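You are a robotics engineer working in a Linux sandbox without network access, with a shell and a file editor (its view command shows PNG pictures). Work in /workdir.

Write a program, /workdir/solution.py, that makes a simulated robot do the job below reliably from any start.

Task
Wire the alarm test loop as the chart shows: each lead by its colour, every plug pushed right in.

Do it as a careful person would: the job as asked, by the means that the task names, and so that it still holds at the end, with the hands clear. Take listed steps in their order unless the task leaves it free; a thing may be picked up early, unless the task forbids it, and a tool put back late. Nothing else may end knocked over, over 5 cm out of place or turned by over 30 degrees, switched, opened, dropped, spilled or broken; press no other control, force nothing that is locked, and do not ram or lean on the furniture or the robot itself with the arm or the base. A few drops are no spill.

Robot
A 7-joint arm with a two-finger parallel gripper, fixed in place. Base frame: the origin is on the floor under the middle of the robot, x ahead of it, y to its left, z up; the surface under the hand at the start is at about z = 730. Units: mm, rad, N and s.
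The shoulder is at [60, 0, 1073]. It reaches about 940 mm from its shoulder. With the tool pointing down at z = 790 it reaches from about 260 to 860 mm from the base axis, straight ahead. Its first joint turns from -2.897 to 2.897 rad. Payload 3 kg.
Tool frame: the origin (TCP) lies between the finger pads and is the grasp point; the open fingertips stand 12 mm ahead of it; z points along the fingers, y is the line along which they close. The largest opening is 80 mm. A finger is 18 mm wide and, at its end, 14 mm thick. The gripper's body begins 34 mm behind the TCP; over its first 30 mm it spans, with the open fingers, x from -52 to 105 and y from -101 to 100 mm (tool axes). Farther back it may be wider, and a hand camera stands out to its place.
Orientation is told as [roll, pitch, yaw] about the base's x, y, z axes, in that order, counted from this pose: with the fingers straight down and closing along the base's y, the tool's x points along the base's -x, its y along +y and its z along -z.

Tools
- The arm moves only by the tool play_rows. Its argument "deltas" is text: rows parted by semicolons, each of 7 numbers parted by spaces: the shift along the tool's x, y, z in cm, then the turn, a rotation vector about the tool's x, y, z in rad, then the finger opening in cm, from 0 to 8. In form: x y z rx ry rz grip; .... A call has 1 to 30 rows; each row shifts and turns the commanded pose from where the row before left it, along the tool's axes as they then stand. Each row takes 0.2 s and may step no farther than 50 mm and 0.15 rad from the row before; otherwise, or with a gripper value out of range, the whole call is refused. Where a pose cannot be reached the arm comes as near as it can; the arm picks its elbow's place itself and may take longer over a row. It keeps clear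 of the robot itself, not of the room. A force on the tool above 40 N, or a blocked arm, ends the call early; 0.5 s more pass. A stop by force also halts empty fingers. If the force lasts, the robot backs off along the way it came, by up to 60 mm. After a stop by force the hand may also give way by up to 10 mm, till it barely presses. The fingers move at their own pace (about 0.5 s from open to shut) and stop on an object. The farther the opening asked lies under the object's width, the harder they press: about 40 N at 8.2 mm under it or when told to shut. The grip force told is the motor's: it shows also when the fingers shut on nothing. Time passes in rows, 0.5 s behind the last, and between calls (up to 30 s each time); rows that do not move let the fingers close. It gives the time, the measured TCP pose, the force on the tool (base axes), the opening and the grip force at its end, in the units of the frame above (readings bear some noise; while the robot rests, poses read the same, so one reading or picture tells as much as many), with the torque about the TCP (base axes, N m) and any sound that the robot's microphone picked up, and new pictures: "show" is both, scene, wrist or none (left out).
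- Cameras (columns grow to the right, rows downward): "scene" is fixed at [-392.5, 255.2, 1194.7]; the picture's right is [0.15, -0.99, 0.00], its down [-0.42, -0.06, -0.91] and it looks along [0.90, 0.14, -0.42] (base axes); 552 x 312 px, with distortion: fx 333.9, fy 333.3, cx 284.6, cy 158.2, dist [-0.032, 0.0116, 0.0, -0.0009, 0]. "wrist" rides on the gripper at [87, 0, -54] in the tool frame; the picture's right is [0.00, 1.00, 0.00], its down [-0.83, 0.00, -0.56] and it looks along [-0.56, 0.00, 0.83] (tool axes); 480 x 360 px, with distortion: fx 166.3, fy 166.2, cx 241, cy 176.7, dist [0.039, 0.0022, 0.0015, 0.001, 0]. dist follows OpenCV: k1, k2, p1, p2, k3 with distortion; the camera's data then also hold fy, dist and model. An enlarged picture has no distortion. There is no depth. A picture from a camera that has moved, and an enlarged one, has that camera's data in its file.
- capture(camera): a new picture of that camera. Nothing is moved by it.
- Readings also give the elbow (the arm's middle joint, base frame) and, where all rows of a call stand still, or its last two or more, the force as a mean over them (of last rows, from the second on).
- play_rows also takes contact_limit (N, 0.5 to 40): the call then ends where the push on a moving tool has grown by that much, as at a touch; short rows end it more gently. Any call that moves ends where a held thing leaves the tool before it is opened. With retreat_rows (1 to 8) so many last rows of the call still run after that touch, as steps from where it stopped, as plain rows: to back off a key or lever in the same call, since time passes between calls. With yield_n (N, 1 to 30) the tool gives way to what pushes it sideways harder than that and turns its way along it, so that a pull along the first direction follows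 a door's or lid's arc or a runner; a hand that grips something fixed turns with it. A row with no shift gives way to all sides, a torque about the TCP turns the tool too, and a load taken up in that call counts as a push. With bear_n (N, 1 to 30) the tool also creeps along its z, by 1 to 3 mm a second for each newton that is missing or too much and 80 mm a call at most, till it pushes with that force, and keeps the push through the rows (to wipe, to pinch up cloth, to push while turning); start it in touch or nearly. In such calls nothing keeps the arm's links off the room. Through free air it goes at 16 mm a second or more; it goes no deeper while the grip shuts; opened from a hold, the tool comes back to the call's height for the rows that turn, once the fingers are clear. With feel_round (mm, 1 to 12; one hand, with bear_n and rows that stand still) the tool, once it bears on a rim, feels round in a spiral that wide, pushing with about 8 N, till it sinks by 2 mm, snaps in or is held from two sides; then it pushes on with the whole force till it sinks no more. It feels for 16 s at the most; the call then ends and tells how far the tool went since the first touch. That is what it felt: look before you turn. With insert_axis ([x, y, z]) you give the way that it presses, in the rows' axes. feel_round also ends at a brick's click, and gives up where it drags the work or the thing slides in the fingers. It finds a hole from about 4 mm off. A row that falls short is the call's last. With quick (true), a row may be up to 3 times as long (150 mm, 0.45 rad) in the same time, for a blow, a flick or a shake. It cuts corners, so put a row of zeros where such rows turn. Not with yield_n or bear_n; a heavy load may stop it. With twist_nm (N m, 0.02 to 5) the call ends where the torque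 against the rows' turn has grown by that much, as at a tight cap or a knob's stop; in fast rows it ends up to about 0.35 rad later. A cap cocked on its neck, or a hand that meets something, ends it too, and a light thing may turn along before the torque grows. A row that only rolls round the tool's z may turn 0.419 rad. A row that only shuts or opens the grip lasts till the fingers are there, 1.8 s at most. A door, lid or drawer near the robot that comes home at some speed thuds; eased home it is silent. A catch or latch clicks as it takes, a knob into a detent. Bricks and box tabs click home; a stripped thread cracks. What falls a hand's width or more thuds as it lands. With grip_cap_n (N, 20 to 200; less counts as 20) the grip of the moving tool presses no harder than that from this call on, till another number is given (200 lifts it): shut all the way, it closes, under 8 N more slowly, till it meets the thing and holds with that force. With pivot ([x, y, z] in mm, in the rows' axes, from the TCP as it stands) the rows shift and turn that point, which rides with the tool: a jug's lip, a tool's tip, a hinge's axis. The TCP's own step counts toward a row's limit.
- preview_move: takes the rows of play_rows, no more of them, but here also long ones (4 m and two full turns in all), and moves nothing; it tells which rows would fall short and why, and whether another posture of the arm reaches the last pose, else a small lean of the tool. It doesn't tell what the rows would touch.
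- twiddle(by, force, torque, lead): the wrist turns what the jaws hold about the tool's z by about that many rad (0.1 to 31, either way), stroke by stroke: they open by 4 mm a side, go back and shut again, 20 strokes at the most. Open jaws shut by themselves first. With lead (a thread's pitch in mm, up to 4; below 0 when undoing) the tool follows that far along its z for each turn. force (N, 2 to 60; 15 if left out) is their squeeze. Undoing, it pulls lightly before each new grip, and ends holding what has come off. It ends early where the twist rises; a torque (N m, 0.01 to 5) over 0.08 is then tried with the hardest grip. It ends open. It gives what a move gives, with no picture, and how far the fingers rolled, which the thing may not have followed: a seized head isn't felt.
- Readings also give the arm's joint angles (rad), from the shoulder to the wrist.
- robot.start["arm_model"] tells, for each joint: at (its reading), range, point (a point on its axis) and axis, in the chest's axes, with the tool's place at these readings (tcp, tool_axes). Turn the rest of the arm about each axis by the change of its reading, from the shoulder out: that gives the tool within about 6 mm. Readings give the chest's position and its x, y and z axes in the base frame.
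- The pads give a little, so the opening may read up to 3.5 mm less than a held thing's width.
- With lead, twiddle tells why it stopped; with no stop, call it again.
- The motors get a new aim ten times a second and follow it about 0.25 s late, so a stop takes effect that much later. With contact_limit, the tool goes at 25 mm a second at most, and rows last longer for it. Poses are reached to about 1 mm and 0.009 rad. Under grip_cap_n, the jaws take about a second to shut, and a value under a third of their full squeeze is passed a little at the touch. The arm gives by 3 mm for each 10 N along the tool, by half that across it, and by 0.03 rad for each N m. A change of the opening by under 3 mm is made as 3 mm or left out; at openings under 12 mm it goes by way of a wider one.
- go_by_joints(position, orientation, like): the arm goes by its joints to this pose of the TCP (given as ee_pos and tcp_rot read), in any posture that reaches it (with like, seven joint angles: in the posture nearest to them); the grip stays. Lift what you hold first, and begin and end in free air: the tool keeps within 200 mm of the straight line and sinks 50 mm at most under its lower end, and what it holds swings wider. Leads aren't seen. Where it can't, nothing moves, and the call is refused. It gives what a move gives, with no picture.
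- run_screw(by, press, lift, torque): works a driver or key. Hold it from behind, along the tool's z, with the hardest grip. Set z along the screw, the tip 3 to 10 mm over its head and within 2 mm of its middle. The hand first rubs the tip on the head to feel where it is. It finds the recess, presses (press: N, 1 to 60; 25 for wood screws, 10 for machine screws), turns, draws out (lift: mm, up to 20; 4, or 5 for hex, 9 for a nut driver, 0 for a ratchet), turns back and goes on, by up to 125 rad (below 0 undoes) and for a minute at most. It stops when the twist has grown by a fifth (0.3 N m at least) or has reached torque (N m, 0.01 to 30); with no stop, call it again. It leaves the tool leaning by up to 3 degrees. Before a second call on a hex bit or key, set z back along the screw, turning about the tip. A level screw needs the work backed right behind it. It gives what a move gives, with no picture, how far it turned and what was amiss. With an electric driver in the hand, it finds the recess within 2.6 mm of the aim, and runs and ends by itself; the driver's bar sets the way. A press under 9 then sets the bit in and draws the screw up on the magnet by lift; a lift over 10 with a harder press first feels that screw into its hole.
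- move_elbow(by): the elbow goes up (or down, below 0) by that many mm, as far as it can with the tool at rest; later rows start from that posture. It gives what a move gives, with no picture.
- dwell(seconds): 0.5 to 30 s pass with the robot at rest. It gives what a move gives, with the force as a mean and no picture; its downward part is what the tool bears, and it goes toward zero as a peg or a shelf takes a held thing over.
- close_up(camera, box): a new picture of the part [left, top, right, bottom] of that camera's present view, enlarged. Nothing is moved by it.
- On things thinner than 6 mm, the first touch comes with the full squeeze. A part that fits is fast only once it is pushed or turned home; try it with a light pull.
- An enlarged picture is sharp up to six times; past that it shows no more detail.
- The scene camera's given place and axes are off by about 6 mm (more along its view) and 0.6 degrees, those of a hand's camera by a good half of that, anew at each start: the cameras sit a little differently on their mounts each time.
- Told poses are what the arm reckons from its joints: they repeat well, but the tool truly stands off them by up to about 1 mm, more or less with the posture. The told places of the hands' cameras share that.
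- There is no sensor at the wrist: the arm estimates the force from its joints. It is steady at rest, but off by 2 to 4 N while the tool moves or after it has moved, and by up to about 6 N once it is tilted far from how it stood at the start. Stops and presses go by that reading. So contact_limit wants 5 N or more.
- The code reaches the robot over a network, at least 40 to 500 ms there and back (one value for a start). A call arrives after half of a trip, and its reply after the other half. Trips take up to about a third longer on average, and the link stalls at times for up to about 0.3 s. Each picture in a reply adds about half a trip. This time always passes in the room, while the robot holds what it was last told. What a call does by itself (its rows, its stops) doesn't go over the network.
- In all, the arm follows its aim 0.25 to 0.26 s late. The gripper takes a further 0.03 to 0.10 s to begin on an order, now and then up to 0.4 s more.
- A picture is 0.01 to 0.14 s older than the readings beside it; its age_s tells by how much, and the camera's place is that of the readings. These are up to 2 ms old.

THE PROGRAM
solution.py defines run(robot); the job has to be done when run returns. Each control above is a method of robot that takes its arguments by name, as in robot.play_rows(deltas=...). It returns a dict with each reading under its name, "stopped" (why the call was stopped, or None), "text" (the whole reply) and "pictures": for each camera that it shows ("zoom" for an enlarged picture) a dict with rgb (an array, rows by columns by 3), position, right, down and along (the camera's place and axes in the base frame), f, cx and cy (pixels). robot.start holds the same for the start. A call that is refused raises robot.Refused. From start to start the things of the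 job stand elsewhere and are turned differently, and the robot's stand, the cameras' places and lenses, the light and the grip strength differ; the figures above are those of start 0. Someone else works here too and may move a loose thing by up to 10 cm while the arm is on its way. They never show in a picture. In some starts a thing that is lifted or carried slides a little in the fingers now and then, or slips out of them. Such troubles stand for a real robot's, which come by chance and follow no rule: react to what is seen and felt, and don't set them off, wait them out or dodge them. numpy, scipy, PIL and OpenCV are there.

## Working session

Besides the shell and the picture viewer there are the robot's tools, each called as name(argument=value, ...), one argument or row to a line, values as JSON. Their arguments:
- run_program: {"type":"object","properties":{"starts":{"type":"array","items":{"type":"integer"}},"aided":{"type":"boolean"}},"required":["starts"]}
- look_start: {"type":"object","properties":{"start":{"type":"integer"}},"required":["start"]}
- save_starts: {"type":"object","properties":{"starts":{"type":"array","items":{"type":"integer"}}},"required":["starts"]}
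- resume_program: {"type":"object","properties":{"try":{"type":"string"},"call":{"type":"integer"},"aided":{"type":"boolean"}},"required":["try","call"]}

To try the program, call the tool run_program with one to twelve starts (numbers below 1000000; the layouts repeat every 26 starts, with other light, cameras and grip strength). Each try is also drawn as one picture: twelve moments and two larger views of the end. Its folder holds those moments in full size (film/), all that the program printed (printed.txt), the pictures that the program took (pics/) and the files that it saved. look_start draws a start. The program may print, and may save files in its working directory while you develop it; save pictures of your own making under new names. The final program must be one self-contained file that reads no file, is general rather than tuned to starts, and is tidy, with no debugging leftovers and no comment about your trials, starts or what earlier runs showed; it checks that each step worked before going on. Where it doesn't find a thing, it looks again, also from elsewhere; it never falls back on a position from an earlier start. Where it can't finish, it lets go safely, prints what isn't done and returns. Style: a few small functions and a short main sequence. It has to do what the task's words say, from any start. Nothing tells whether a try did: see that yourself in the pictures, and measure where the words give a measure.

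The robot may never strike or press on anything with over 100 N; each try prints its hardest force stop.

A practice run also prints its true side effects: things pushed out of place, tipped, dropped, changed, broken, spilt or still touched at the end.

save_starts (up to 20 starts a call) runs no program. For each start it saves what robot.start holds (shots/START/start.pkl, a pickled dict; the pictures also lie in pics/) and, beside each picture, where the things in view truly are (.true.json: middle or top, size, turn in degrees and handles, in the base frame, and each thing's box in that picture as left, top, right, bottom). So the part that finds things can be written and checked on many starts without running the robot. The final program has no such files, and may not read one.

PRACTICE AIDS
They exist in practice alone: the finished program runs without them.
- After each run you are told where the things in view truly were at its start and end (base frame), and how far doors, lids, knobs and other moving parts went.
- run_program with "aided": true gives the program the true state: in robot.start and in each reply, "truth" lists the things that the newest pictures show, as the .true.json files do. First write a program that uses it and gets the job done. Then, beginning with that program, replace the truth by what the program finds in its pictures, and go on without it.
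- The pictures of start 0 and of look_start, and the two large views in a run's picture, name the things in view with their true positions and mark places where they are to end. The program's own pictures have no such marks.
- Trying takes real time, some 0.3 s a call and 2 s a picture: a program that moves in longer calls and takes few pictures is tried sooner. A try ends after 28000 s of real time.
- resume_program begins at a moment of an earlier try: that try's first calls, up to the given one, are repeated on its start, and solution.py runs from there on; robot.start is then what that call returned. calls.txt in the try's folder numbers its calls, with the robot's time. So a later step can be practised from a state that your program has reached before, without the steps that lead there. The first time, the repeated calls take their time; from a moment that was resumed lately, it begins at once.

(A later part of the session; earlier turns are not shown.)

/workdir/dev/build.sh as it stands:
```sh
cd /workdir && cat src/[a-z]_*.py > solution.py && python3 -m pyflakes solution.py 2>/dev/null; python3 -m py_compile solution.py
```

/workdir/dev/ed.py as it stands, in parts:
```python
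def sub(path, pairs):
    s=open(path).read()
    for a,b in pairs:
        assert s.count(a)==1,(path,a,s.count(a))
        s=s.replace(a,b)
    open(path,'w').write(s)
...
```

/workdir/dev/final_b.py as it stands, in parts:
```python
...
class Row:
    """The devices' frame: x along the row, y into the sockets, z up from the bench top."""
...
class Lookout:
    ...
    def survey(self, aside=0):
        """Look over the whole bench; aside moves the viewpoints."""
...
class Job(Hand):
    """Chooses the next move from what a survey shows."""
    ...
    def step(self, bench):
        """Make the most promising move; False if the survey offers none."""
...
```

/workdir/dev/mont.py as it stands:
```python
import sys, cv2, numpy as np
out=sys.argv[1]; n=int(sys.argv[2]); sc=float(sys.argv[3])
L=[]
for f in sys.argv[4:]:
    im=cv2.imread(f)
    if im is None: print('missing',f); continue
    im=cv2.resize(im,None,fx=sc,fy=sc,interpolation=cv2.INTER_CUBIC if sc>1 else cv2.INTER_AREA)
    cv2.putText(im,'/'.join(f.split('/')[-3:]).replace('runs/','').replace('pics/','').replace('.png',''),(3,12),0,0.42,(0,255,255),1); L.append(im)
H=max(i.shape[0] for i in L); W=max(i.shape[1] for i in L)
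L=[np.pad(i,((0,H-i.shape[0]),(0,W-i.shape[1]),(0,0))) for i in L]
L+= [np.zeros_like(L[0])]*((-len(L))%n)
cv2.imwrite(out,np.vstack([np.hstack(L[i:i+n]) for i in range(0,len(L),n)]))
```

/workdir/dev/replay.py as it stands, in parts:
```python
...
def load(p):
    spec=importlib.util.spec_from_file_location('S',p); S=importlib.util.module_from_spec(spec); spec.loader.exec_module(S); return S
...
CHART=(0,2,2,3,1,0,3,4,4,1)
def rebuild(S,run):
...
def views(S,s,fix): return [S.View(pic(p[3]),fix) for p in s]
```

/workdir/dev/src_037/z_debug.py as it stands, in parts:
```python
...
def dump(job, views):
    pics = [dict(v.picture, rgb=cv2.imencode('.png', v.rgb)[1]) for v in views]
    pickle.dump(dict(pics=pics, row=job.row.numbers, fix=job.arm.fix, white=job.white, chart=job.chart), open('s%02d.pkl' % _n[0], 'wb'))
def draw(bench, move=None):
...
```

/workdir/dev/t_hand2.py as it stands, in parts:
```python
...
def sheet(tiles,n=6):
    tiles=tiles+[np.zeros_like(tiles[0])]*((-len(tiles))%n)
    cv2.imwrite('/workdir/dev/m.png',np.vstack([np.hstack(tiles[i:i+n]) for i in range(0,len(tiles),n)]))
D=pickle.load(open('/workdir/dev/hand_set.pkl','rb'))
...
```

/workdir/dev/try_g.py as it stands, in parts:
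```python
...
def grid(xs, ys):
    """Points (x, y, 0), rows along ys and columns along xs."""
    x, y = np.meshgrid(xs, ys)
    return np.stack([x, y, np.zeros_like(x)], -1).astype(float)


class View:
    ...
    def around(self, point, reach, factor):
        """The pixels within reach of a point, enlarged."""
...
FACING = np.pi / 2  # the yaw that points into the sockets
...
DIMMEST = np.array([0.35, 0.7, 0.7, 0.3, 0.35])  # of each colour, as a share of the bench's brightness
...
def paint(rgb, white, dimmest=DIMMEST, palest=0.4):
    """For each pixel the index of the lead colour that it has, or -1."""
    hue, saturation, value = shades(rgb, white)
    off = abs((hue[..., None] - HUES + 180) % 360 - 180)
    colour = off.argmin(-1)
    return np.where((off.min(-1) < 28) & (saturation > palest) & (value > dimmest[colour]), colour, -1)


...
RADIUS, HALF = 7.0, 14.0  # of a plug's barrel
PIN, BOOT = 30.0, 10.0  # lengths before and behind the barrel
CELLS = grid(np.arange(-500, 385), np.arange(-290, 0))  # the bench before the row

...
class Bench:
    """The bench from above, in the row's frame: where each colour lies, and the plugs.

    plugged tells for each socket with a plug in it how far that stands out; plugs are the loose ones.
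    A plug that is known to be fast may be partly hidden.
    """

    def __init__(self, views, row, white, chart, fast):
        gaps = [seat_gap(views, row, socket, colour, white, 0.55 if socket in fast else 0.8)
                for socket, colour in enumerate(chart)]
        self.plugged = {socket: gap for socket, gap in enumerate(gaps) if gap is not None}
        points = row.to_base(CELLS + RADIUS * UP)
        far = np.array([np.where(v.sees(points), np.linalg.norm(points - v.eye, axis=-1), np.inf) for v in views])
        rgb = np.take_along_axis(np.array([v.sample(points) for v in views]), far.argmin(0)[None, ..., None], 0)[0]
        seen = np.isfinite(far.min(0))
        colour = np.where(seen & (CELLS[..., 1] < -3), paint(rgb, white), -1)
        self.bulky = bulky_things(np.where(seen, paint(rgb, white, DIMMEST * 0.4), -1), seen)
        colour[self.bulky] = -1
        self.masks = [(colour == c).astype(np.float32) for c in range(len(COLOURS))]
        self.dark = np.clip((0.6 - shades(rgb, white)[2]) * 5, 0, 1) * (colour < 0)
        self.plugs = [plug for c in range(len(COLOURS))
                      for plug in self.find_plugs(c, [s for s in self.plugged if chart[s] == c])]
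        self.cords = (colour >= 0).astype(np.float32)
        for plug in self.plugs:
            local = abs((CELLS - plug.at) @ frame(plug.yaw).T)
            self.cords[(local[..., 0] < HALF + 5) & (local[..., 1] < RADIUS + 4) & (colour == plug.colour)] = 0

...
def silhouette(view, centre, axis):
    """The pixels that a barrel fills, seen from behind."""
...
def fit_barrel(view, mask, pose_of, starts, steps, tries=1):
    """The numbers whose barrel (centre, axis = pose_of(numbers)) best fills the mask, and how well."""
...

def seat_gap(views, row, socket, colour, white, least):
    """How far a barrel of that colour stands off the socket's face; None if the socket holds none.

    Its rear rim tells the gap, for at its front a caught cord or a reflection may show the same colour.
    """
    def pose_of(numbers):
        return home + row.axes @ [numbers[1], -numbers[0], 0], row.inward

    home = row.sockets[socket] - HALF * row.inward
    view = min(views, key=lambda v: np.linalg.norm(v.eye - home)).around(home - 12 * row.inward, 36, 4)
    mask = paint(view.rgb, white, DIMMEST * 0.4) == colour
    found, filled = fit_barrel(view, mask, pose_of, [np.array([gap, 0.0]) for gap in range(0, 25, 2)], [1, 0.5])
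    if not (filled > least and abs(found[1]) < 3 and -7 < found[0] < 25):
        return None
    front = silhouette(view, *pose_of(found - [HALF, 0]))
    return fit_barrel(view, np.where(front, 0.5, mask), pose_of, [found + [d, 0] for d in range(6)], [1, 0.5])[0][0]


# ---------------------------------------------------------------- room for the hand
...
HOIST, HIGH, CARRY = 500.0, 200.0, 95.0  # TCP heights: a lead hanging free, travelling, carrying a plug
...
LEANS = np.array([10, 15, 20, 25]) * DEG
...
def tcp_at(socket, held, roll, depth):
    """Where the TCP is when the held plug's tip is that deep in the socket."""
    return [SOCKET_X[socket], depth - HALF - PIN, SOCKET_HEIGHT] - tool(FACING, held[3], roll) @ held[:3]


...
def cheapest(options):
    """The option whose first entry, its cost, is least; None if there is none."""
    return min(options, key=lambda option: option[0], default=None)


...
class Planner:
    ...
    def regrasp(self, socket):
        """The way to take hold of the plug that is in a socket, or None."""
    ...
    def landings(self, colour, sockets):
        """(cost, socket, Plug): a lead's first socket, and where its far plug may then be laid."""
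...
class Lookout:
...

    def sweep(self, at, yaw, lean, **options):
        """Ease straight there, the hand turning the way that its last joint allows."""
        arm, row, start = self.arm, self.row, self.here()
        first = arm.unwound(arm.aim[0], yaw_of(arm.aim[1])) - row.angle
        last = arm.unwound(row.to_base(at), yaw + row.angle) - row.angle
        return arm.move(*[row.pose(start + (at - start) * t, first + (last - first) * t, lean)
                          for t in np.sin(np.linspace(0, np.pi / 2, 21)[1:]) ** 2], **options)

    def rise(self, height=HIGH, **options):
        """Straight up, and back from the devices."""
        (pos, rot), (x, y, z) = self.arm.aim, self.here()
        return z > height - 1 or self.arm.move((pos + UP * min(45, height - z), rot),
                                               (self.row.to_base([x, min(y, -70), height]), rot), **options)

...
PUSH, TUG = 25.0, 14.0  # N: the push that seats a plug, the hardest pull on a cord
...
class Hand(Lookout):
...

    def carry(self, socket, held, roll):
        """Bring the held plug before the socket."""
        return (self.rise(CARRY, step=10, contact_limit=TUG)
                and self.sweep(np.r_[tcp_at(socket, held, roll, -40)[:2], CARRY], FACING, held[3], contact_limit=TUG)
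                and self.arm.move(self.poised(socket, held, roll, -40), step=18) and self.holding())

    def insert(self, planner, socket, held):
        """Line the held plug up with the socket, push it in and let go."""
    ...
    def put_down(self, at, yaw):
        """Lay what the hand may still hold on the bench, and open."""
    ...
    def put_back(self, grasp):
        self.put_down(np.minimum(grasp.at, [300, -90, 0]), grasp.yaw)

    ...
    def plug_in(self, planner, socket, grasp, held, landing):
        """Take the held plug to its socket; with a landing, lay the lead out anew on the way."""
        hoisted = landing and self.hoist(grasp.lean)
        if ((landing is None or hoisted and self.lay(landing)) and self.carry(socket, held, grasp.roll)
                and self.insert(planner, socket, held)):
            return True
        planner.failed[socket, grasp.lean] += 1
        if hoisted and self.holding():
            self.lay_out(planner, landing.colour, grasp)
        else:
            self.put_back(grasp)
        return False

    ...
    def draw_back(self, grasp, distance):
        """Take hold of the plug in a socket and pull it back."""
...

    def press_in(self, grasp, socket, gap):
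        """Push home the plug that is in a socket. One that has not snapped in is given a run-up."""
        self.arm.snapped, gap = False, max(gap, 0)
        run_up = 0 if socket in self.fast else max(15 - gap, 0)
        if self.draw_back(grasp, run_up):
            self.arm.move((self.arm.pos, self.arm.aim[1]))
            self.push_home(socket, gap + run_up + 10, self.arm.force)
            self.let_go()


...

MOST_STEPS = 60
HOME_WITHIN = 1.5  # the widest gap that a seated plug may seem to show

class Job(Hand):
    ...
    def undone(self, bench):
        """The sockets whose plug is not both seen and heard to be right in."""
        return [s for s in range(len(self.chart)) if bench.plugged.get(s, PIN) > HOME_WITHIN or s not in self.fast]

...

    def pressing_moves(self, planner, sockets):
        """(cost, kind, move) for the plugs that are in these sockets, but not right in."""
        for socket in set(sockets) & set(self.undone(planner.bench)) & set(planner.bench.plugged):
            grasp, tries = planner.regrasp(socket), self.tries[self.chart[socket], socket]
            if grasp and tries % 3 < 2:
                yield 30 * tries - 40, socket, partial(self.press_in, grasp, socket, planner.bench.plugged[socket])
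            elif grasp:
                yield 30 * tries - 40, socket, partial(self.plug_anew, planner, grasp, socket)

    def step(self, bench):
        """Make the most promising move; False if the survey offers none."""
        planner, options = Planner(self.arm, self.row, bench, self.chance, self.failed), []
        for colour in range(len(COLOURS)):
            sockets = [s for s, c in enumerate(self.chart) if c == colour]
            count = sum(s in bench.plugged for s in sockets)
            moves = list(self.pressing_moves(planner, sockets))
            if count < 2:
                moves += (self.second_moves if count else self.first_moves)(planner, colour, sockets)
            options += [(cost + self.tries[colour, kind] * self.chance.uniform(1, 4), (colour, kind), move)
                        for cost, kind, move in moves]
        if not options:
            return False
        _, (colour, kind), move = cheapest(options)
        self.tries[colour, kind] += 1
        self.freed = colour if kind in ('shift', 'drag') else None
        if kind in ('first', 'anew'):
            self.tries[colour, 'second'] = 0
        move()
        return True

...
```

```bash
cd /workdir; cat dev/ed.py; cat > dev/e41.py <<'E'
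exec(open('/workdir/dev/ed.py').read())
def rep(path, old, new):
    s=open(path).read(); assert s.count(old)==1,(path,old,s.count(old)); open(path,'w').write(s.replace(old,new))
c,j='/workdir/src/c_sight.py','/workdir/src/e_job.py'
s=open(c).read(); a=s.index('def seat_gap')
open(c,'w').write(s[:a]+'''def seat_gap(views, row, socket, colour, white, least):
    """How far a barrel of that colour seems to stand off the socket's face; None if the socket holds none.

    Its rear rim tells the gap, for at its front a caught cord or a reflection may show the same colour.
    """
    def pose_of(numbers):
        return home + row.axes @ [numbers[1], -numbers[0], 0], row.inward

    home = row.sockets[socket] - HALF * row.inward
    view = min(views, key=lambda v: np.linalg.norm(v.eye - home)).around(home - 12 * row.inward, 36, 4)
    mask = paint(view.rgb, white, DIMMEST * 0.4) == colour
    found, filled = fit_barrel(view, mask, pose_of, [np.array([gap, 0.0]) for gap in range(0, 25, 2)], [1, 0.5])
    if not (filled > least and abs(found[1]) < 3 and -7 < found[0] < 25):
        return None
    rear = np.where(silhouette(view, *pose_of(found - [HALF, 0])), 0.5, mask)
    return fit_barrel(view, rear, pose_of, [found + [more, 0] for more in range(6)], [1, 0.5])[0][0]

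''')
rep(c,'''        self.plugged = {socket: gap for socket, gap in enumerate(gaps) if gap is not None}
''','''        seated = np.median([RIM_BIAS, *(gaps[socket] for socket in fast if gaps[socket] is not None)])
        self.plugged = {socket: gap - seated for socket, gap in enumerate(gaps) if gap is not None}
''')
rep(c,'''    plugged tells for each socket with a plug in it how far that stands out; plugs are the loose ones.
    A plug that is known to be fast may be partly hidden.
''','''    plugged tells for each socket with a plug in it how much farther that stands out than the fast ones do;
    plugs are the loose ones. A plug that is known to be fast may be partly hidden.
''')
rep(c,'''CELLS = grid(''','''RIM_BIAS = 0.7  # the gap that a seated barrel's outline seems to show
CELLS = grid(''')
rep(j,'''    def sweep(self, at, yaw, lean, **options):
        """Ease straight there, the hand turning the way that its last joint allows."""''','''    def sweep(self, at, yaw, lean, eager=1, **options):
        """Ease straight there, the hand turning the way that its last joint allows; the more eager, the sooner."""''')
rep(j,'first + (last - first) * t, lean)','last + (first - last) * (1 - t) ** eager, lean)')
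rep(j,'''    def carry(self, socket, held, roll):
        """Bring the held plug before the socket."""
        return (self.rise(CARRY, step=10, contact_limit=TUG)
                and self.sweep(np.r_[tcp_at(socket, held, roll, -40)[:2], CARRY], FACING, held[3], contact_limit=TUG)
''','''    def bring(self, at, yaw, lean, eager=1):
        """Take the held plug to above that place, unless its cord tugs."""
        return (self.rise(CARRY, step=10, contact_limit=TUG)
                and self.sweep(np.r_[at[:2], CARRY], yaw, lean, eager, contact_limit=TUG))

    def carry(self, socket, held, roll, slackening):
        """Bring the held plug before the socket. Turning it early makes a slackening cord bow away from the devices."""
        return (self.bring(tcp_at(socket, held, roll, -40), FACING, held[3], 4 if slackening else 1)
''')
rep(j,'''and self.carry(socket, held, grasp.roll)
''','''and self.carry(socket, held, grasp.roll, not landing)
''')
rep(j,'''    def press_in(self''','''    def unplug(self, grasp, socket, landing):
        """Pull a plug out and lay it at the landing, which straightens a cord that is in its way."""
        if self.draw_back(grasp, PIN + 25):
            self.fast.discard(socket)
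            if self.bring(landing.at, landing.yaw, LEANS[0]):
                self.put_down(landing.at, landing.yaw)
            else:
                self.put_back(grasp)

    def press_in(self''')
rep(j,'MOST_STEPS = 60','MOST_STEPS = 80')
rep(j,'HOME_WITHIN = 1.5','HOME_WITHIN = 2.0')
rep(j,'''    def pressing_moves(self, planner, sockets):
        """(cost, kind, move) for the plugs that are in these sockets, but not right in."""
        for socket in set(sockets) & set(self.undone(planner.bench)) & set(planner.bench.plugged):
            grasp, tries = planner.regrasp(socket), self.tries[self.chart[socket], socket]
            if grasp and tries % 3 < 2:
                yield 30 * tries - 40, socket, partial(self.press_in, grasp, socket, planner.bench.plugged[socket])
            elif grasp:
''','''    def pressing_moves(self, planner, colour, sockets):
        """(cost, kind, move) for the plugs of a lead that are in their sockets, but not right in."""
        plugged = planner.bench.plugged
        for socket in set(sockets) & set(self.undone(planner.bench)) & set(plugged):
            grasp, tries = planner.regrasp(socket), self.tries[colour, socket]
            away = cheapest(way for way in planner.landings(colour, sockets) if way[1] != socket and way[1] in plugged)
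            if grasp and tries % 3 < 2:
                yield 30 * tries - 40, socket, partial(self.press_in, grasp, socket, plugged[socket])
            elif grasp and away:
                yield 30 * tries - 40, socket, partial(self.unplug, grasp, socket, away[2])
            elif grasp:
''')
rep(j,'self.pressing_moves(planner, sockets)','self.pressing_moves(planner, colour, sockets)')
E
python3 dev/e41.py && sh dev/final.sh && awk 'length>120{print FNR": "length}' solution.py; python3 dev/unused.py; cp solution.py dev/try_g.py
cat > dev/t_gap2.py <<'E'
import sys; sys.path.insert(0,'/workdir/dev')
from replay import *
S=load(sys.argv[1]); O=load('/workdir/dev/final_b.py'); np.set_printoptions(linewidth=200,suppress=True); A=[]
for d in sorted(glob.glob('/workdir/runs/'+sys.argv[2])):
    run=d.split('/')[-1]; row,fix,white,surveys,P=rebuild(S,run)
    for n,s in enumerate(surveys):
        if n%3!=len(surveys)%3 and n<len(surveys)-1: continue
        V=views(S,s,fix); g=np.array([S.seat_gap(V,row,k,CHART[k],white,0.55) for k in range(10)],float)
        r=g-np.nanmedian([0.7,*g]); A.append(r)
        if np.nanmax([0,*r])>1.3: print(run,n,r.round(1),[round(O.seat_gap(V,row,k,CHART[k],white,0.55),1) for k in np.nonzero(r>1.3)[0]])
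A=np.array(A); print(np.isfinite(A).sum(),'mean',np.nanmean(A,0).round(1),'\nsd',np.nanstd(A,0).round(1))
E
export OMP_NUM_THREADS=1; python3 dev/t_gap2.py dev/try_g.py '03[567]_*' > dev/o1.txt 2>&1 & python3 dev/t_gap2.py dev/try_g.py '03[489]_*' > dev/o2.txt 2>&1; wait; cat dev/o1.txt dev/o2.txt
```

```text
def sub(path, pairs):
    s=open(path).read()
    for a,b in pairs:
        assert s.count(a)==1,(path,a,s.count(a))
        s=s.replace(a,b)
    open(path,'w').write(s)
def between(path,a,b):
    s=open(path).read(); i=s.index(a); j=s.index(b,i) if b else len(s); return s[i:j]
A,B,C,P,J=['/workdir/src/'+n+'.py' for n in ('a_arm','b_row','c_sight','d_plan','e_job')]
035_start2009 12 [ 1.4  1.1  0.4 -0.1  nan  0.  -1.5 -0.  -0.6 -1.2] [np.float64(0.0)]
035_start2009 14 [ 1.8  1.8  0.9  0.   0.1 -0.2 -1.4 -0.2 -0.5 -1.4] [np.float64(0.0), np.float64(-0.6)]
036_start2021 7 [-0.1  nan  nan  nan  0.1  2.7  nan  nan  nan -0.2] [np.float64(1.5)]
036_start2024 1 [nan nan nan nan nan nan nan nan nan 4.2] [np.float64(10.5)]
037_start2025 10 [ 4.4  0.3 -0.1 -0.3  0.   nan -0.6  nan  nan  0.1] [np.float64(1.5)]
1124 mean [ 0.2  0.1 -0.2 -0.2  0.1 -0.  -0.4  0.3  0.3 -0.1] 
sd [0.5 0.4 0.3 0.3 0.3 0.4 0.4 0.3 0.4 0.5]
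034_start12 24 [ 0.2  0.2 -0.2  1.3  nan  0.  -0.9 -0.1 -0.6  nan] [np.float64(-0.3)]
034_start12 39 [ 0.5  0.7  0.4  1.5  nan  0.  -1.  -0.1 -0.4  nan] [np.float64(-0.0)]
034_start125 14 [ 0.   0.  -0.5 -0.6  4.  -0.3 -0.2  0.6  0.   0. ] [np.float64(2.9)]
038_start3002 11 [ 0.   nan  nan  nan  nan -0.   nan  1.4  1.1  nan] [np.float64(-0.5)]
038_start3003 3 [nan nan nan nan nan nan 1.6 nan nan nan] [np.float64(2.1)]
039_start3012 1 [nan nan nan nan nan nan nan nan nan 3.8] [np.float64(10.1)]
039_start3017 8 [ 0.  -0.6 -0.8 -0.2  nan  0.2  0.1  nan  nan  4.4] [np.float64(2.7)]
039_start3017 11 [-0.4 -0.6 -1.  -0.1  0.2 -0.   0.5  nan  1.4  0.8] [np.float64(-1.2)]
039_start3018 31 [-0.1  0.  -0.  -1.  -1.   nan  0.4  1.5  1.3  0.8] [np.float64(-0.5)]
992 mean [ 0.2  0.1 -0.2 -0.   0.1 -0.1 -0.4  0.3  0.3 -0.1] 
sd [0.3 0.4 0.3 0.6 0.5 0.2 0.5 0.4 0.4 0.7]
```

```bash
cd /workdir; grep -E 'row|gaps' runs/035_start2009/log.txt; cat > /tmp/a.py <<'E'
import sys; sys.path.insert(0,'/workdir/dev')
from replay import *
S=load('/workdir/dev/try_g.py'); np.set_printoptions(linewidth=200,suppress=True,precision=4)
row,fix,white,surveys,P=rebuild(S,'035_start2009'); k=pickle.load(open('/workdir/runs/035_start2009/s00.pkl','rb')); print(row.numbers,fix,k['row'],k['fix'])
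V=views(S,surveys[14],fix); T=[]
for s in range(10):
    got=[]; orig=S.fit_barrel
    def fb(v,m,po,*a):
        r=orig(v,m,po,*a); got.append((v,m,S.silhouette(v,*po(r[0])),r)); return r
    S.fit_barrel=fb; g=S.seat_gap(V,row,s,CHART[s],white,.55); S.fit_barrel=orig
    im=got[0][0].rgb[...,::-1].copy()
    for m,c in ((got[0][1],(255,255,255)),(got[1][2],(0,255,0))): cv2.drawContours(im,cv2.findContours(m.astype(np.uint8),cv2.RETR_LIST,cv2.CHAIN_APPROX_NONE)[0],-1,c,1)
    cv2.putText(im,'%d %.1f %.1f'%(s,got[0][3][0][0],g),(3,20),0,.6,(0,0,0),2); T.append(im)
cv2.imwrite('/workdir/dev/m.png',np.vstack([np.hstack(T[:5]),np.hstack(T[5:])]))
E
python3 /tmp/a.py
```

```text
18 row [359.2 519.3 730.0 -0.0] [3.1 -3.5 -0.1] 0.88 31
699 !!! {'stopped': "stopped in row 13: the force on the tool changed by as much as was asked; the commanded pose now lies on the row's line, as far along as the tool got"} [522.4 484.6 767.1] [0.4 -0.2 -0.7]
782 !!! {'stopped': "stopped in row 13: the force on the tool changed by as much as was asked; the commanded pose now lies on the row's line, as far along as the tool got"} [656.7 470.6 770.2] [0.0 1.1 1.4]
787 !!! {'stopped': 'stopped in row 2: it sank and bears again, or is held from two sides; '} [655.7 488.1 770.4] [-2.0 -3.6 -0.3]
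1025 gaps [0.0 -0.6 -0.7 -1.3 -2.3 -2.0 -1.9 -3.2 -3.8 -3.2]
[359.1783 519.2681 729.9985  -0.0041] [ 3.0773 -3.4928 -0.066   0.0002 -0.0016 -0.0002] [359.1783 519.2681 729.9985  -0.0041] [ 3.0773 -3.4928 -0.066   0.0002 -0.0016 -0.0002]
```

View /workdir/dev/m.png

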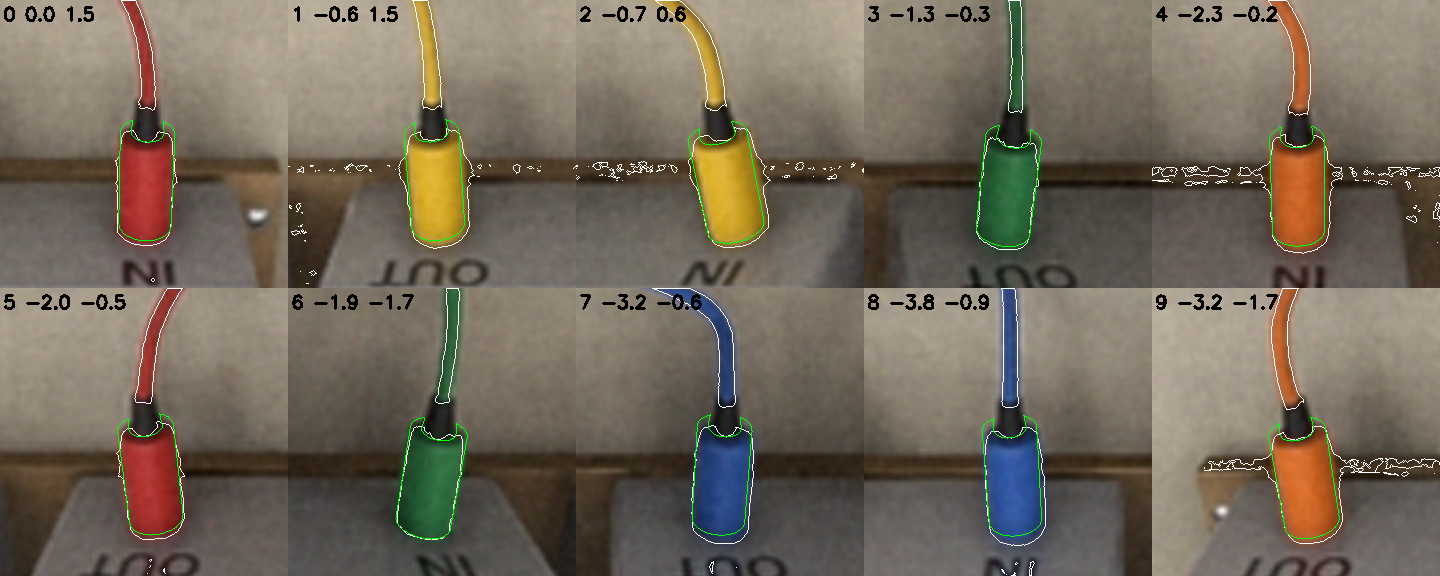

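```bash
cd /workdir; cat > dev/t_gap3.py <<'E'
import sys; sys.path.insert(0,'/workdir/dev')
from replay import *
S=load('/workdir/dev/try_g.py'); out={}
for d in sorted(glob.glob('/workdir/runs/03[2-9]_*')+glob.glob('/workdir/runs/040_*'))[int(sys.argv[1])::2]:
    run=d.split('/')[-1]
    try: row,fix,white,surveys,P=rebuild(S,run)
    except Exception as e: print(run,e); continue
    for n in (-2,-1):
        V=views(S,surveys[n],fix); out[run,n]=np.array([S.seat_gap(V,row,k,CHART[k],white,0.55) for k in range(10)],float)
pickle.dump(out,open('/workdir/dev/gaps%s.pkl'%sys.argv[1],'wb'))
E
export OMP_NUM_THREADS=1; python3 dev/t_gap3.py 0 & python3 dev/t_gap3.py 1; wait; python3 - <<'E'
import pickle,numpy as np
np.set_printoptions(linewidth=200,suppress=True)
G={**pickle.load(open('dev/gaps0.pkl','rb')),**pickle.load(open('dev/gaps1.pkl','rb'))}; print(len(G))
for name,f in (('all',lambda g,s:np.nanmedian([.7,*g])),('n2',lambda g,s:np.nanmedian([.7]+[g[n] for n in range(10) if 0<abs(n-s)<=2])),('n3',lambda g,s:np.nanmedian([.7]+[g[n] for n in range(10) if 0<abs(n-s)<=3])),('n4',lambda g,s:np.nanmedian([.7]+[g[n] for n in range(10) if 0<abs(n-s)<=4]))):
    R={k:np.array([g[s]-f(g,s) for s in range(10)]) for k,g in G.items()}
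    A=np.array([r for k,r in R.items() if np.nanmax(r)<2.5])
    print(name,'mean',np.nanmean(A,0).round(1),'sd',np.nanstd(A,0).round(2),'\n   top',[(k[0][:3]+k[0][9:],int(np.nanargmax(r)),round(float(np.nanmax(r)),1)) for k,r in sorted(R.items(),key=lambda kr:-np.nanmax(kr[1]))[:10]])
E
```

```text
162
all mean [ 0.2  0.  -0.2 -0.3  0.  -0.1 -0.3  0.5  0.4 -0.1] sd [0.35 0.45 0.4  0.34 0.31 0.28 0.46 0.34 0.36 0.39] 
   top [('0403022', 7, 3.5), ('0403022', 7, 3.1), ('0352009', 1, 1.8), ('0321011', 8, 1.8), ('034127', 1, 1.6), ('0321009', 7, 1.3), ('03412', 3, 1.3), ('034121', 1, 1.3), ('0321001', 8, 1.3), ('0352004', 7, 1.3)]
n2 mean [ 0.3  0.1 -0.2 -0.2  0.2 -0.  -0.5  0.5  0.5 -0.5] sd [0.32 0.41 0.39 0.37 0.34 0.3  0.48 0.32 0.28 0.33] 
   top [('0403022', 7, 3.5), ('0403022', 7, 3.2), ('034127', 1, 1.7), ('0352004', 7, 1.5), ('0321002', 7, 1.3), ('0321011', 8, 1.3), ('0321001', 7, 1.3), ('0321005', 0, 1.3), ('0321009', 7, 1.3), ('03412', 3, 1.2)]
n3 mean [ 0.3  0.1 -0.2 -0.2  0.1 -0.1 -0.4  0.5  0.5 -0.3] sd [0.29 0.45 0.4  0.38 0.35 0.3  0.46 0.34 0.32 0.35] 
   top [('0403022', 7, 3.5), ('0403022', 7, 3.2), ('034127', 1, 1.6), ('034121', 1, 1.6), ('0321009', 7, 1.4), ('0352004', 7, 1.4), ('0321001', 8, 1.3), ('0321002', 7, 1.2), ('03412', 3, 1.2), ('0372026', 0, 1.2)]
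n4 mean [ 0.3  0.1 -0.2 -0.3  0.  -0.1 -0.3  0.5  0.5 -0.2] sd [0.34 0.46 0.42 0.37 0.37 0.31 0.47 0.36 0.33 0.4 ] 
   top [('0403022', 7, 3.5), ('0403022', 7, 3.2), ('0321009', 7, 1.6), ('034127', 1, 1.6), ('0352004', 7, 1.5), ('034121', 0, 1.5), ('0372027', 7, 1.4), ('0352009', 7, 1.4), ('0321011', 7, 1.4), ('0321002', 7, 1.3)]
```

```bash
cd /workdir; cat > dev/e42.py <<'E'
exec(open('/workdir/dev/ed.py').read())
sub(C,[('''        seated = np.median([RIM_BIAS, *(gaps[socket] for socket in fast if gaps[socket] is not None)])
        self.plugged = {socket: gap - seated for socket, gap in enumerate(gaps) if gap is not None}
''','''        gaps = {socket: gap for socket, gap in enumerate(gaps) if gap is not None}
        self.plugged = {socket: gap - np.median([RIM_BIAS] + [gaps[s] for s in gaps.keys() & fast
                                                              if 0 < abs(s - socket) < 4])
                        for socket, gap in gaps.items()}
'''),('''    plugged tells for each socket with a plug in it how much farther that stands out than the fast ones do;
''','''    plugged tells for each socket with a plug in it how much farther that stands out than its fast neighbours;
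''')])
sub(J,[('HOME_WITHIN = 2.0','HOME_WITHIN = 2.2'),
('''            if grasp and tries % 3 < 2:
                yield 30 * tries - 40, socket, partial(self.press_in, grasp, socket, plugged[socket])
            elif grasp and away:
                yield 30 * tries - 40, socket, partial(self.unplug, grasp, socket, away[2])
            elif grasp:
''','''            if not grasp or tries > 9 and socket in self.fast:
                continue
            if tries % 3 < 2:
                yield 30 * tries - 40, socket, partial(self.press_in, grasp, socket, plugged[socket])
            elif away:
                yield 30 * tries - 40, socket, partial(self.unplug, grasp, socket, away[2])
            else:
''')])
E
python3 dev/e42.py; cat > dev/resume.py <<'E'
# usage: resume.py RUN SURVEY STEPS [extra python] -> debug solution.py that goes on from just before that survey
import sys,subprocess; sys.path.insert(0,'/workdir/dev')
from replay import *
S=load('/workdir/dev/final_b.py'); run,n,steps=sys.argv[1],int(sys.argv[2]),int(sys.argv[3])
row,fix,white,surveys,P=rebuild(S,run)
subprocess.run('sh /workdir/dev/build.sh',shell=True)
open('/workdir/solution.py','a').write('''
def run(robot):
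    job = Job(robot); job.row = Row(*%r); job.arm.fix = np.array(%r); job.chart = %r; job.white = np.array(%r)
    job.arm.opening = 24
    bench = job.survey(); job.fast = set(bench.plugged)
    %s
    for _ in range(%d):
        log('gaps', np.array([bench.plugged.get(s, 99) for s in range(10)]), job.undone(bench))
        if not job.undone(bench): break
        job.step(bench); bench = job.survey()
    draw(bench)
'''%(row.numbers.tolist(),fix.tolist(),CHART,white.tolist(),sys.argv[4] if len(sys.argv)>4 else 'pass',steps))
print('call',surveys[n][0][1]-1,'t',surveys[n][0][2])
E
python3 dev/resume.py 040_start3022 10 6 "Hand.carry = (lambda f: lambda self, s, h, r, k: f(self, s, h, r, k and job.tries[4, 7] > 0))(Hand.carry)"
```

```text
call 325 t 781.6
```

resume_program(
  try="040_start3022",
  call=325,
)

```text
start 3022: the program ran to its end; ended at 856 s after 38 calls; force stops 0; side effects: none; picture: runs/041_start3022/film.png
truly, at the start (base frame, mm): red lead middle [349.0, 424.0, 734.0]; red plug middle [115.0, 452.0, 737.0], turned 83.0 degrees; red plug middle [583.0, 395.0, 737.0], turned 86.0 degrees; yellow lead middle [463.0, 315.0, 733.0]; yellow plug middle [228.0, 300.0, 737.0], turned 95.0 degrees; yellow plug middle [698.0, 337.0, 737.0], turned 94.0 degrees; green lead middle [443.0, 428.0, 733.0]; green plug middle [214.0, 485.0, 737.0], turned 76.0 degrees; green plug middle [674.0, 389.0, 737.0], turned 81.0 degrees; blue lead middle [355.0, 324.0, 734.0]; blue plug middle [120.0, 336.0, 737.0], turned 87.0 degrees; blue plug middle [589.0, 295.0, 737.0], turned 80.0 degrees; orange lead middle [459.0, 418.0, 734.0]; orange plug middle [224.0, 431.0, 737.0], turned 91.0 degrees; orange plug middle [688.0,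 447.0, 737.0], turned 106.0 degrees
truly, at the end (base frame, mm): red lead middle [277.0, 424.0, 744.0]; red plug middle [439.0, 516.0, 761.0], turned 0.0 degrees; red plug middle [115.0, 516.0, 761.0], turned -180.0 degrees; yellow lead middle [228.0, 391.0, 742.0]; yellow plug middle [248.0, 516.0, 761.0], turned 0.0 degrees; yellow plug middle [173.0, 516.0, 761.0], turned 180.0 degrees; green lead middle [414.0, 396.0, 741.0]; green plug middle [306.0, 516.0, 761.0], turned 0.0 degrees; green plug middle [514.0, 516.0, 761.0], turned -180.0 degrees; blue lead middle [589.0, 450.0, 742.0]; blue plug middle [572.0, 516.0, 761.0], turned 0.0 degrees; blue plug middle [647.0, 516.0, 761.0], turned -180.0 degrees; orange lead middle [545.0, 424.0, 746.0]; orange plug middle [381.0, 516.0, 761.0], turned 180.0 degrees; orange plug middle [705.0, 516.0, 761.0], turned 0.0 degrees; yellow dust cap middle [-15.0, 370.0, 744.0], turned 0.0 degrees
```

```bash
cd /workdir; cat runs/041_start3022/log.txt | grep -v push; python3 dev/resume.py 040_start3022 10 6
```

```text
789 gaps [0.4 0.5 -0.1 -0.1 -0.1 -0.4 -1.0 99.0 -0.1 -1.0] [7]
789 #0 WIRE blue [-148.8 -141.9] -156.40 c2.6 z18 [-156.4 10.0 0.0] 26 7
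798 again [-1.0 -1.8 -0.0] 0.96
803 down [0.5 0.3 -0.3] [0.1 -1.7 2.0]
804 gap 12.50
824 in hand [-1.4 1.6 10.9] 15.23 was [-1.9 0.0 11.7] 10.00 0.99
824 way (30.0, np.float64(0.0))
830 entered 14.67 [-2.3 -8.5 -0.7]
856 gaps [0.4 0.2 -0.2 -0.4 0.1 -0.2 -1.0 0.3 0.6 -0.3] []
856 #1 END
856 gaps [0.4 0.2 -0.2 -0.4 0.1 -0.2 -1.0 0.3 0.6 -0.3]
call 325 t 781.6
```

resume_program(
  try="040_start3022",
  call=325,
)

```text
start 3022: the program ran to its end; ended at 856 s after 38 calls; force stops 0; side effects: none; picture: runs/042_start3022/film.png
truly, at the start (base frame, mm): red lead middle [349.0, 424.0, 734.0]; red plug middle [115.0, 452.0, 737.0], turned 83.0 degrees; red plug middle [583.0, 395.0, 737.0], turned 86.0 degrees; yellow lead middle [463.0, 315.0, 733.0]; yellow plug middle [228.0, 300.0, 737.0], turned 95.0 degrees; yellow plug middle [698.0, 337.0, 737.0], turned 94.0 degrees; green lead middle [443.0, 428.0, 733.0]; green plug middle [214.0, 485.0, 737.0], turned 76.0 degrees; green plug middle [674.0, 389.0, 737.0], turned 81.0 degrees; blue lead middle [355.0, 324.0, 734.0]; blue plug middle [120.0, 336.0, 737.0], turned 87.0 degrees; blue plug middle [589.0, 295.0, 737.0], turned 80.0 degrees; orange lead middle [459.0, 418.0, 734.0]; orange plug middle [224.0, 431.0, 737.0], turned 91.0 degrees; orange plug middle [688.0, 447.0, 737.0], turned 106.0 degrees
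truly, at the end (base frame, mm): red lead middle [277.0, 424.0, 744.0]; red plug middle [439.0, 516.0, 761.0], turned 0.0 degrees; red plug middle [115.0, 516.0, 761.0], turned -180.0 degrees; yellow lead middle [228.0, 391.0, 742.0]; yellow plug middle [248.0, 516.0, 761.0], turned 0.0 degrees; yellow plug middle [173.0, 516.0, 761.0], turned 180.0 degrees; green lead middle [414.0, 396.0, 741.0]; green plug middle [306.0, 516.0, 761.0], turned 0.0 degrees; green plug middle [514.0, 516.0, 761.0], turned -180.0 degrees; blue lead middle [593.0, 391.0, 745.0]; blue plug middle [572.0, 516.0, 761.0], turned 0.0 degrees; blue plug middle [647.0, 516.0, 761.0], turned -180.0 degrees; orange lead middle [544.0, 425.0, 746.0]; orange plug middle [381.0, 516.0, 761.0], turned 180.0 degrees; orange plug middle [705.0, 516.0, 761.0], turned 0.0 degrees; yellow dust cap middle [-15.0, 370.0, 744.0], turned 0.0 degrees
```

```bash
cd /workdir; cat runs/042_start3022/log.txt | grep -v push; python3 dev/resume.py 040_start3022 15 10
```

```text
789 gaps [0.4 0.4 -0.2 -0.1 0.0 -0.4 -1.0 99.0 -0.1 -1.0] [7]
789 #0 WIRE blue [-148.8 -141.9] -156.45 c2.6 z18 [-156.5 10.0 0.0] 26 7
798 again [-1.0 -2.0 -0.0] 0.95
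803 down [0.2 0.9 -0.2] [-0.9 0.7 3.1]
804 gap 12.50
823 in hand [-2.3 2.0 11.8] 14.07 was [-1.9 0.0 11.8] 10.00 1.00
823 way (30.0, np.float64(0.0))
830 entered 15.72 [-0.3 -9.3 0.7]
855 gaps [0.4 0.5 -0.4 -0.4 0.3 -0.3 -1.2 0.2 0.3 -0.3] []
855 #1 END
855 gaps [0.4 0.5 -0.4 -0.4 0.3 -0.3 -1.2 0.2 0.3 -0.3]
call 515 t 1088.2
```

resume_program(
  try="040_start3022",
  call=515,
)

```text
start 3022: the program ran to its end; ended at 1867 s after 287 calls; force stops 0; side effects: none; picture: runs/043_start3022/film.png
truly, at the start (base frame, mm): red lead middle [349.0, 424.0, 734.0]; red plug middle [115.0, 452.0, 737.0], turned 83.0 degrees; red plug middle [583.0, 395.0, 737.0], turned 86.0 degrees; yellow lead middle [463.0, 315.0, 733.0]; yellow plug middle [228.0, 300.0, 737.0], turned 95.0 degrees; yellow plug middle [698.0, 337.0, 737.0], turned 94.0 degrees; green lead middle [443.0, 428.0, 733.0]; green plug middle [214.0, 485.0, 737.0], turned 76.0 degrees; green plug middle [674.0, 389.0, 737.0], turned 81.0 degrees; blue lead middle [355.0, 324.0, 734.0]; blue plug middle [120.0, 336.0, 737.0], turned 87.0 degrees; blue plug middle [589.0, 295.0, 737.0], turned 80.0 degrees; orange lead middle [459.0, 418.0, 734.0]; orange plug middle [224.0, 431.0, 737.0], turned 91.0 degrees; orange plug middle [688.0, 447.0, 737.0], turned 106.0 degrees
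truly, at the end (base frame, mm): red lead middle [276.0, 425.0, 741.0]; red plug middle [439.0, 516.0, 761.0], turned 0.0 degrees; red plug middle [115.0, 516.0, 761.0], turned -180.0 degrees; yellow lead middle [228.0, 391.0, 742.0]; yellow plug middle [248.0, 516.0, 761.0], turned 0.0 degrees; yellow plug middle [173.0, 516.0, 761.0], turned 180.0 degrees; green lead middle [414.0, 397.0, 740.0]; green plug middle [306.0, 516.0, 761.0], turned 0.0 degrees; green plug middle [514.0, 516.0, 761.0], turned -180.0 degrees; blue lead middle [534.0, 438.0, 746.0]; blue plug middle [452.0, 438.0, 741.0], turned -69.0 degrees; blue plug middle [647.0, 516.0, 761.0], turned -180.0 degrees; orange lead middle [543.0, 425.0, 745.0]; orange plug middle [381.0, 516.0, 761.0], turned -180.0 degrees; orange plug middle [705.0, 516.0, 761.0], turned 0.0 degrees; yellow dust cap middle [-15.0, 370.0, 744.0], turned 0.0 degrees
```

```bash
cd /workdir; cat runs/043_start3022/log.txt | grep -v push | cut -c1-170; python3 dev/mont.py dev/m.png 2 0.8 runs/043_start3022/b*.png
```

```text
1098 gaps [-0.1 0.0 -0.7 -0.1 0.1 -0.4 -0.9 2.8 -0.4 -1.0] [7]
1098 #0 PRESS_IN c0.0 z40 [90.0 15.0 0.0] 24 7 2.82
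1110 down [0.5 -0.1 0.4] [-2.2 0.1 0.0]
1112 gap 12.50
1132 gaps [-0.0 0.3 -0.4 -0.1 0.4 0.1 -0.6 3.5 -0.1 -0.6] [7]
1132 #1 PRESS_IN c0.0 z40 [90.0 15.0 0.0] 24 7 3.51
1144 down [-0.2 0.3 -0.3] [-1.1 -1.9 1.5]
1146 gap 12.90
1166 gaps [0.2 -0.0 -0.4 -0.1 0.0 0.0 -1.5 3.6 -0.3 -0.8] [7]
1166 #2 UNPLUG c0.0 z40 [90.0 15.0 0.0] 24 7 blue [-141.2 -152.0] -163.23
1178 down [0.3 0.2 0.2] [-1.1 0.5 -0.6]
1179 gap 12.90
1197 !!! {'stopped': "stopped in row 17: the force on the tool changed by as much as was asked; the commanded pose now lies on the row's line, as far along as the tool go
1206 !!! {'stopped': "stopped in row 15: the force on the tool changed by as much as was asked; the commanded pose now lies on the row's line, as far along as the tool go
1226 gaps [0.3 0.2 -0.5 -0.1 0.3 0.0 -1.0 99.0 0.6 -0.7] [7]
1226 #3 PLUG_ANEW c0.0 z40 [90.0 15.0 0.0] 24 8 blue [-141.2 -152.0] -163.23
1238 down [0.6 0.2 0.3] [-0.6 1.4 0.5]
1240 gap 12.90
1244 !!! {'heard': 'pop'} [646.2 445.2 768.9] [-1.8 1.0 0.0]
1295 in hand [-7.2 1.5 12.6] 10.94 was [-2.4 0.0 9.5] 15.00 0.99
1295 way (30.0, np.float64(0.0))
1301 entered 15.81 [-2.2 -7.5 0.7]
1328 gaps [0.5 0.2 -0.2 -0.3 0.2 -0.2 -1.1 99.0 0.5 -0.6] [7]
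1328 #4 PLUG_ANEW c0.0 z40 [90.0 15.0 0.0] 24 8 blue [-141.2 -152.0] -163.23
1340 down [0.5 -0.2 0.6] [0.4 1.8 1.0]
1342 gap 12.90
1347 !!! {'heard': 'pop'} [646.4 444.7 769.2] [-1.5 1.6 -0.5]
1397 in hand [-7.0 1.7 12.4] 7.42 was [-2.4 0.0 9.5] 15.00 0.99
1397 way (30.0, np.float64(0.0))
1403 entered 14.91 [-3.9 -6.2 0.0]
1434 gaps [0.4 -0.0 -0.4 -0.7 0.5 -0.4 -0.1 99.0 0.5 -0.6] [7]
1434 #5 PLUG_ANEW c0.0 z40 [90.0 15.0 0.0] 24 8 blue [-142.9 -146.0] -164.13
1447 down [0.3 0.2 -0.7] [-0.3 0.6 0.6]
1448 gap 12.90
1453 !!! {'heard': 'pop'} [645.9 445.1 768.9] [-0.6 0.2 2.0]
1503 in hand [-5.8 1.8 11.9] 11.00 was [-2.4 0.0 9.5] 15.00 0.99
1503 way (30.0, np.float64(0.0))
1509 entered 15.01 [-4.1 -6.5 2.2]
1537 gaps [0.3 0.1 -0.3 -0.3 0.2 0.0 -0.9 99.0 -0.1 -0.0] [7]
1537 #6 PLUG_ANEW c0.0 z40 [90.0 15.0 0.0] 24 8 blue [-139.3 -158.0] -162.31
1550 down [0.2 -0.3 -0.2] [-0.1 -0.9 1.6]
1551 gap 12.90
1556 !!! {'heard': 'pop'} [646.1 445.6 768.7] [-2.2 0.1 -0.9]
1606 in hand [-5.7 1.8 10.7] 13.04 was [-2.4 0.0 9.5] 15.00 0.98
1606 way (30.0, np.float64(0.0))
1613 entered 17.25 [-2.5 -3.3 3.8]
1638 gaps [0.3 0.2 -0.2 -0.1 0.3 -0.0 -0.3 99.0 0.3 -0.6] [7]
1638 #7 PLUG_ANEW c0.0 z40 [90.0 15.0 0.0] 24 8 blue [-139.3 -158.0] -162.31
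1650 down [0.2 0.1 0.6] [-1.1 -0.3 1.2]
1652 gap 12.90
1657 !!! {'heard': 'pop'} [646.3 445.8 768.9] [0.2 -0.3 0.1]
1707 in hand [-6.5 1.8 12.1] 11.87 was [-2.4 0.0 9.5] 15.00 0.99
1707 way (30.0, np.float64(0.0))
1714 entered 15.62 [-2.7 -4.2 2.1]
1739 gaps [0.5 0.2 -0.6 -0.4 0.5 0.0 -0.3 99.0 0.1 -0.6] [7]
1739 #8 PLUG_ANEW c0.0 z40 [90.0 15.0 0.0] 24 8 blue [-141.2 -152.0] -163.23
1752 down [-0.6 0.2 0.3] [0.2 -0.4 2.1]
1753 gap 12.90
1758 !!! {'heard': 'pop'} [645.9 445.4 768.7] [-1.4 0.1 -0.7]
1808 in hand [-6.9 1.8 11.8] 11.86 was [-2.4 0.0 9.5] 15.00 0.99
1808 way (30.0, np.float64(0.0))
1815 entered 16.09 [-3.3 -4.2 0.4]
1844 gaps [0.8 0.8 -0.3 -0.2 0.2 -0.2 -0.8 99.0 0.3 -0.6] [7]
1844 #9 WIRE blue [58.3 -56.3] 133.50 c10.6 z18 [97.5 10.0 0.0] 40 7
1852 again [-4.5 3.4 -0.0] 1.00
1856 !!! {'stopped': "stopped in row 14: the force on the tool changed by as much as was asked; the commanded pose now lies on the row's line, as far along as the tool go
1866 #10 END
1866 gaps [0.2 0.2 -0.3 -0.5 0.3 0.4 -1.2 99.0 -0.0 -0.3]
```

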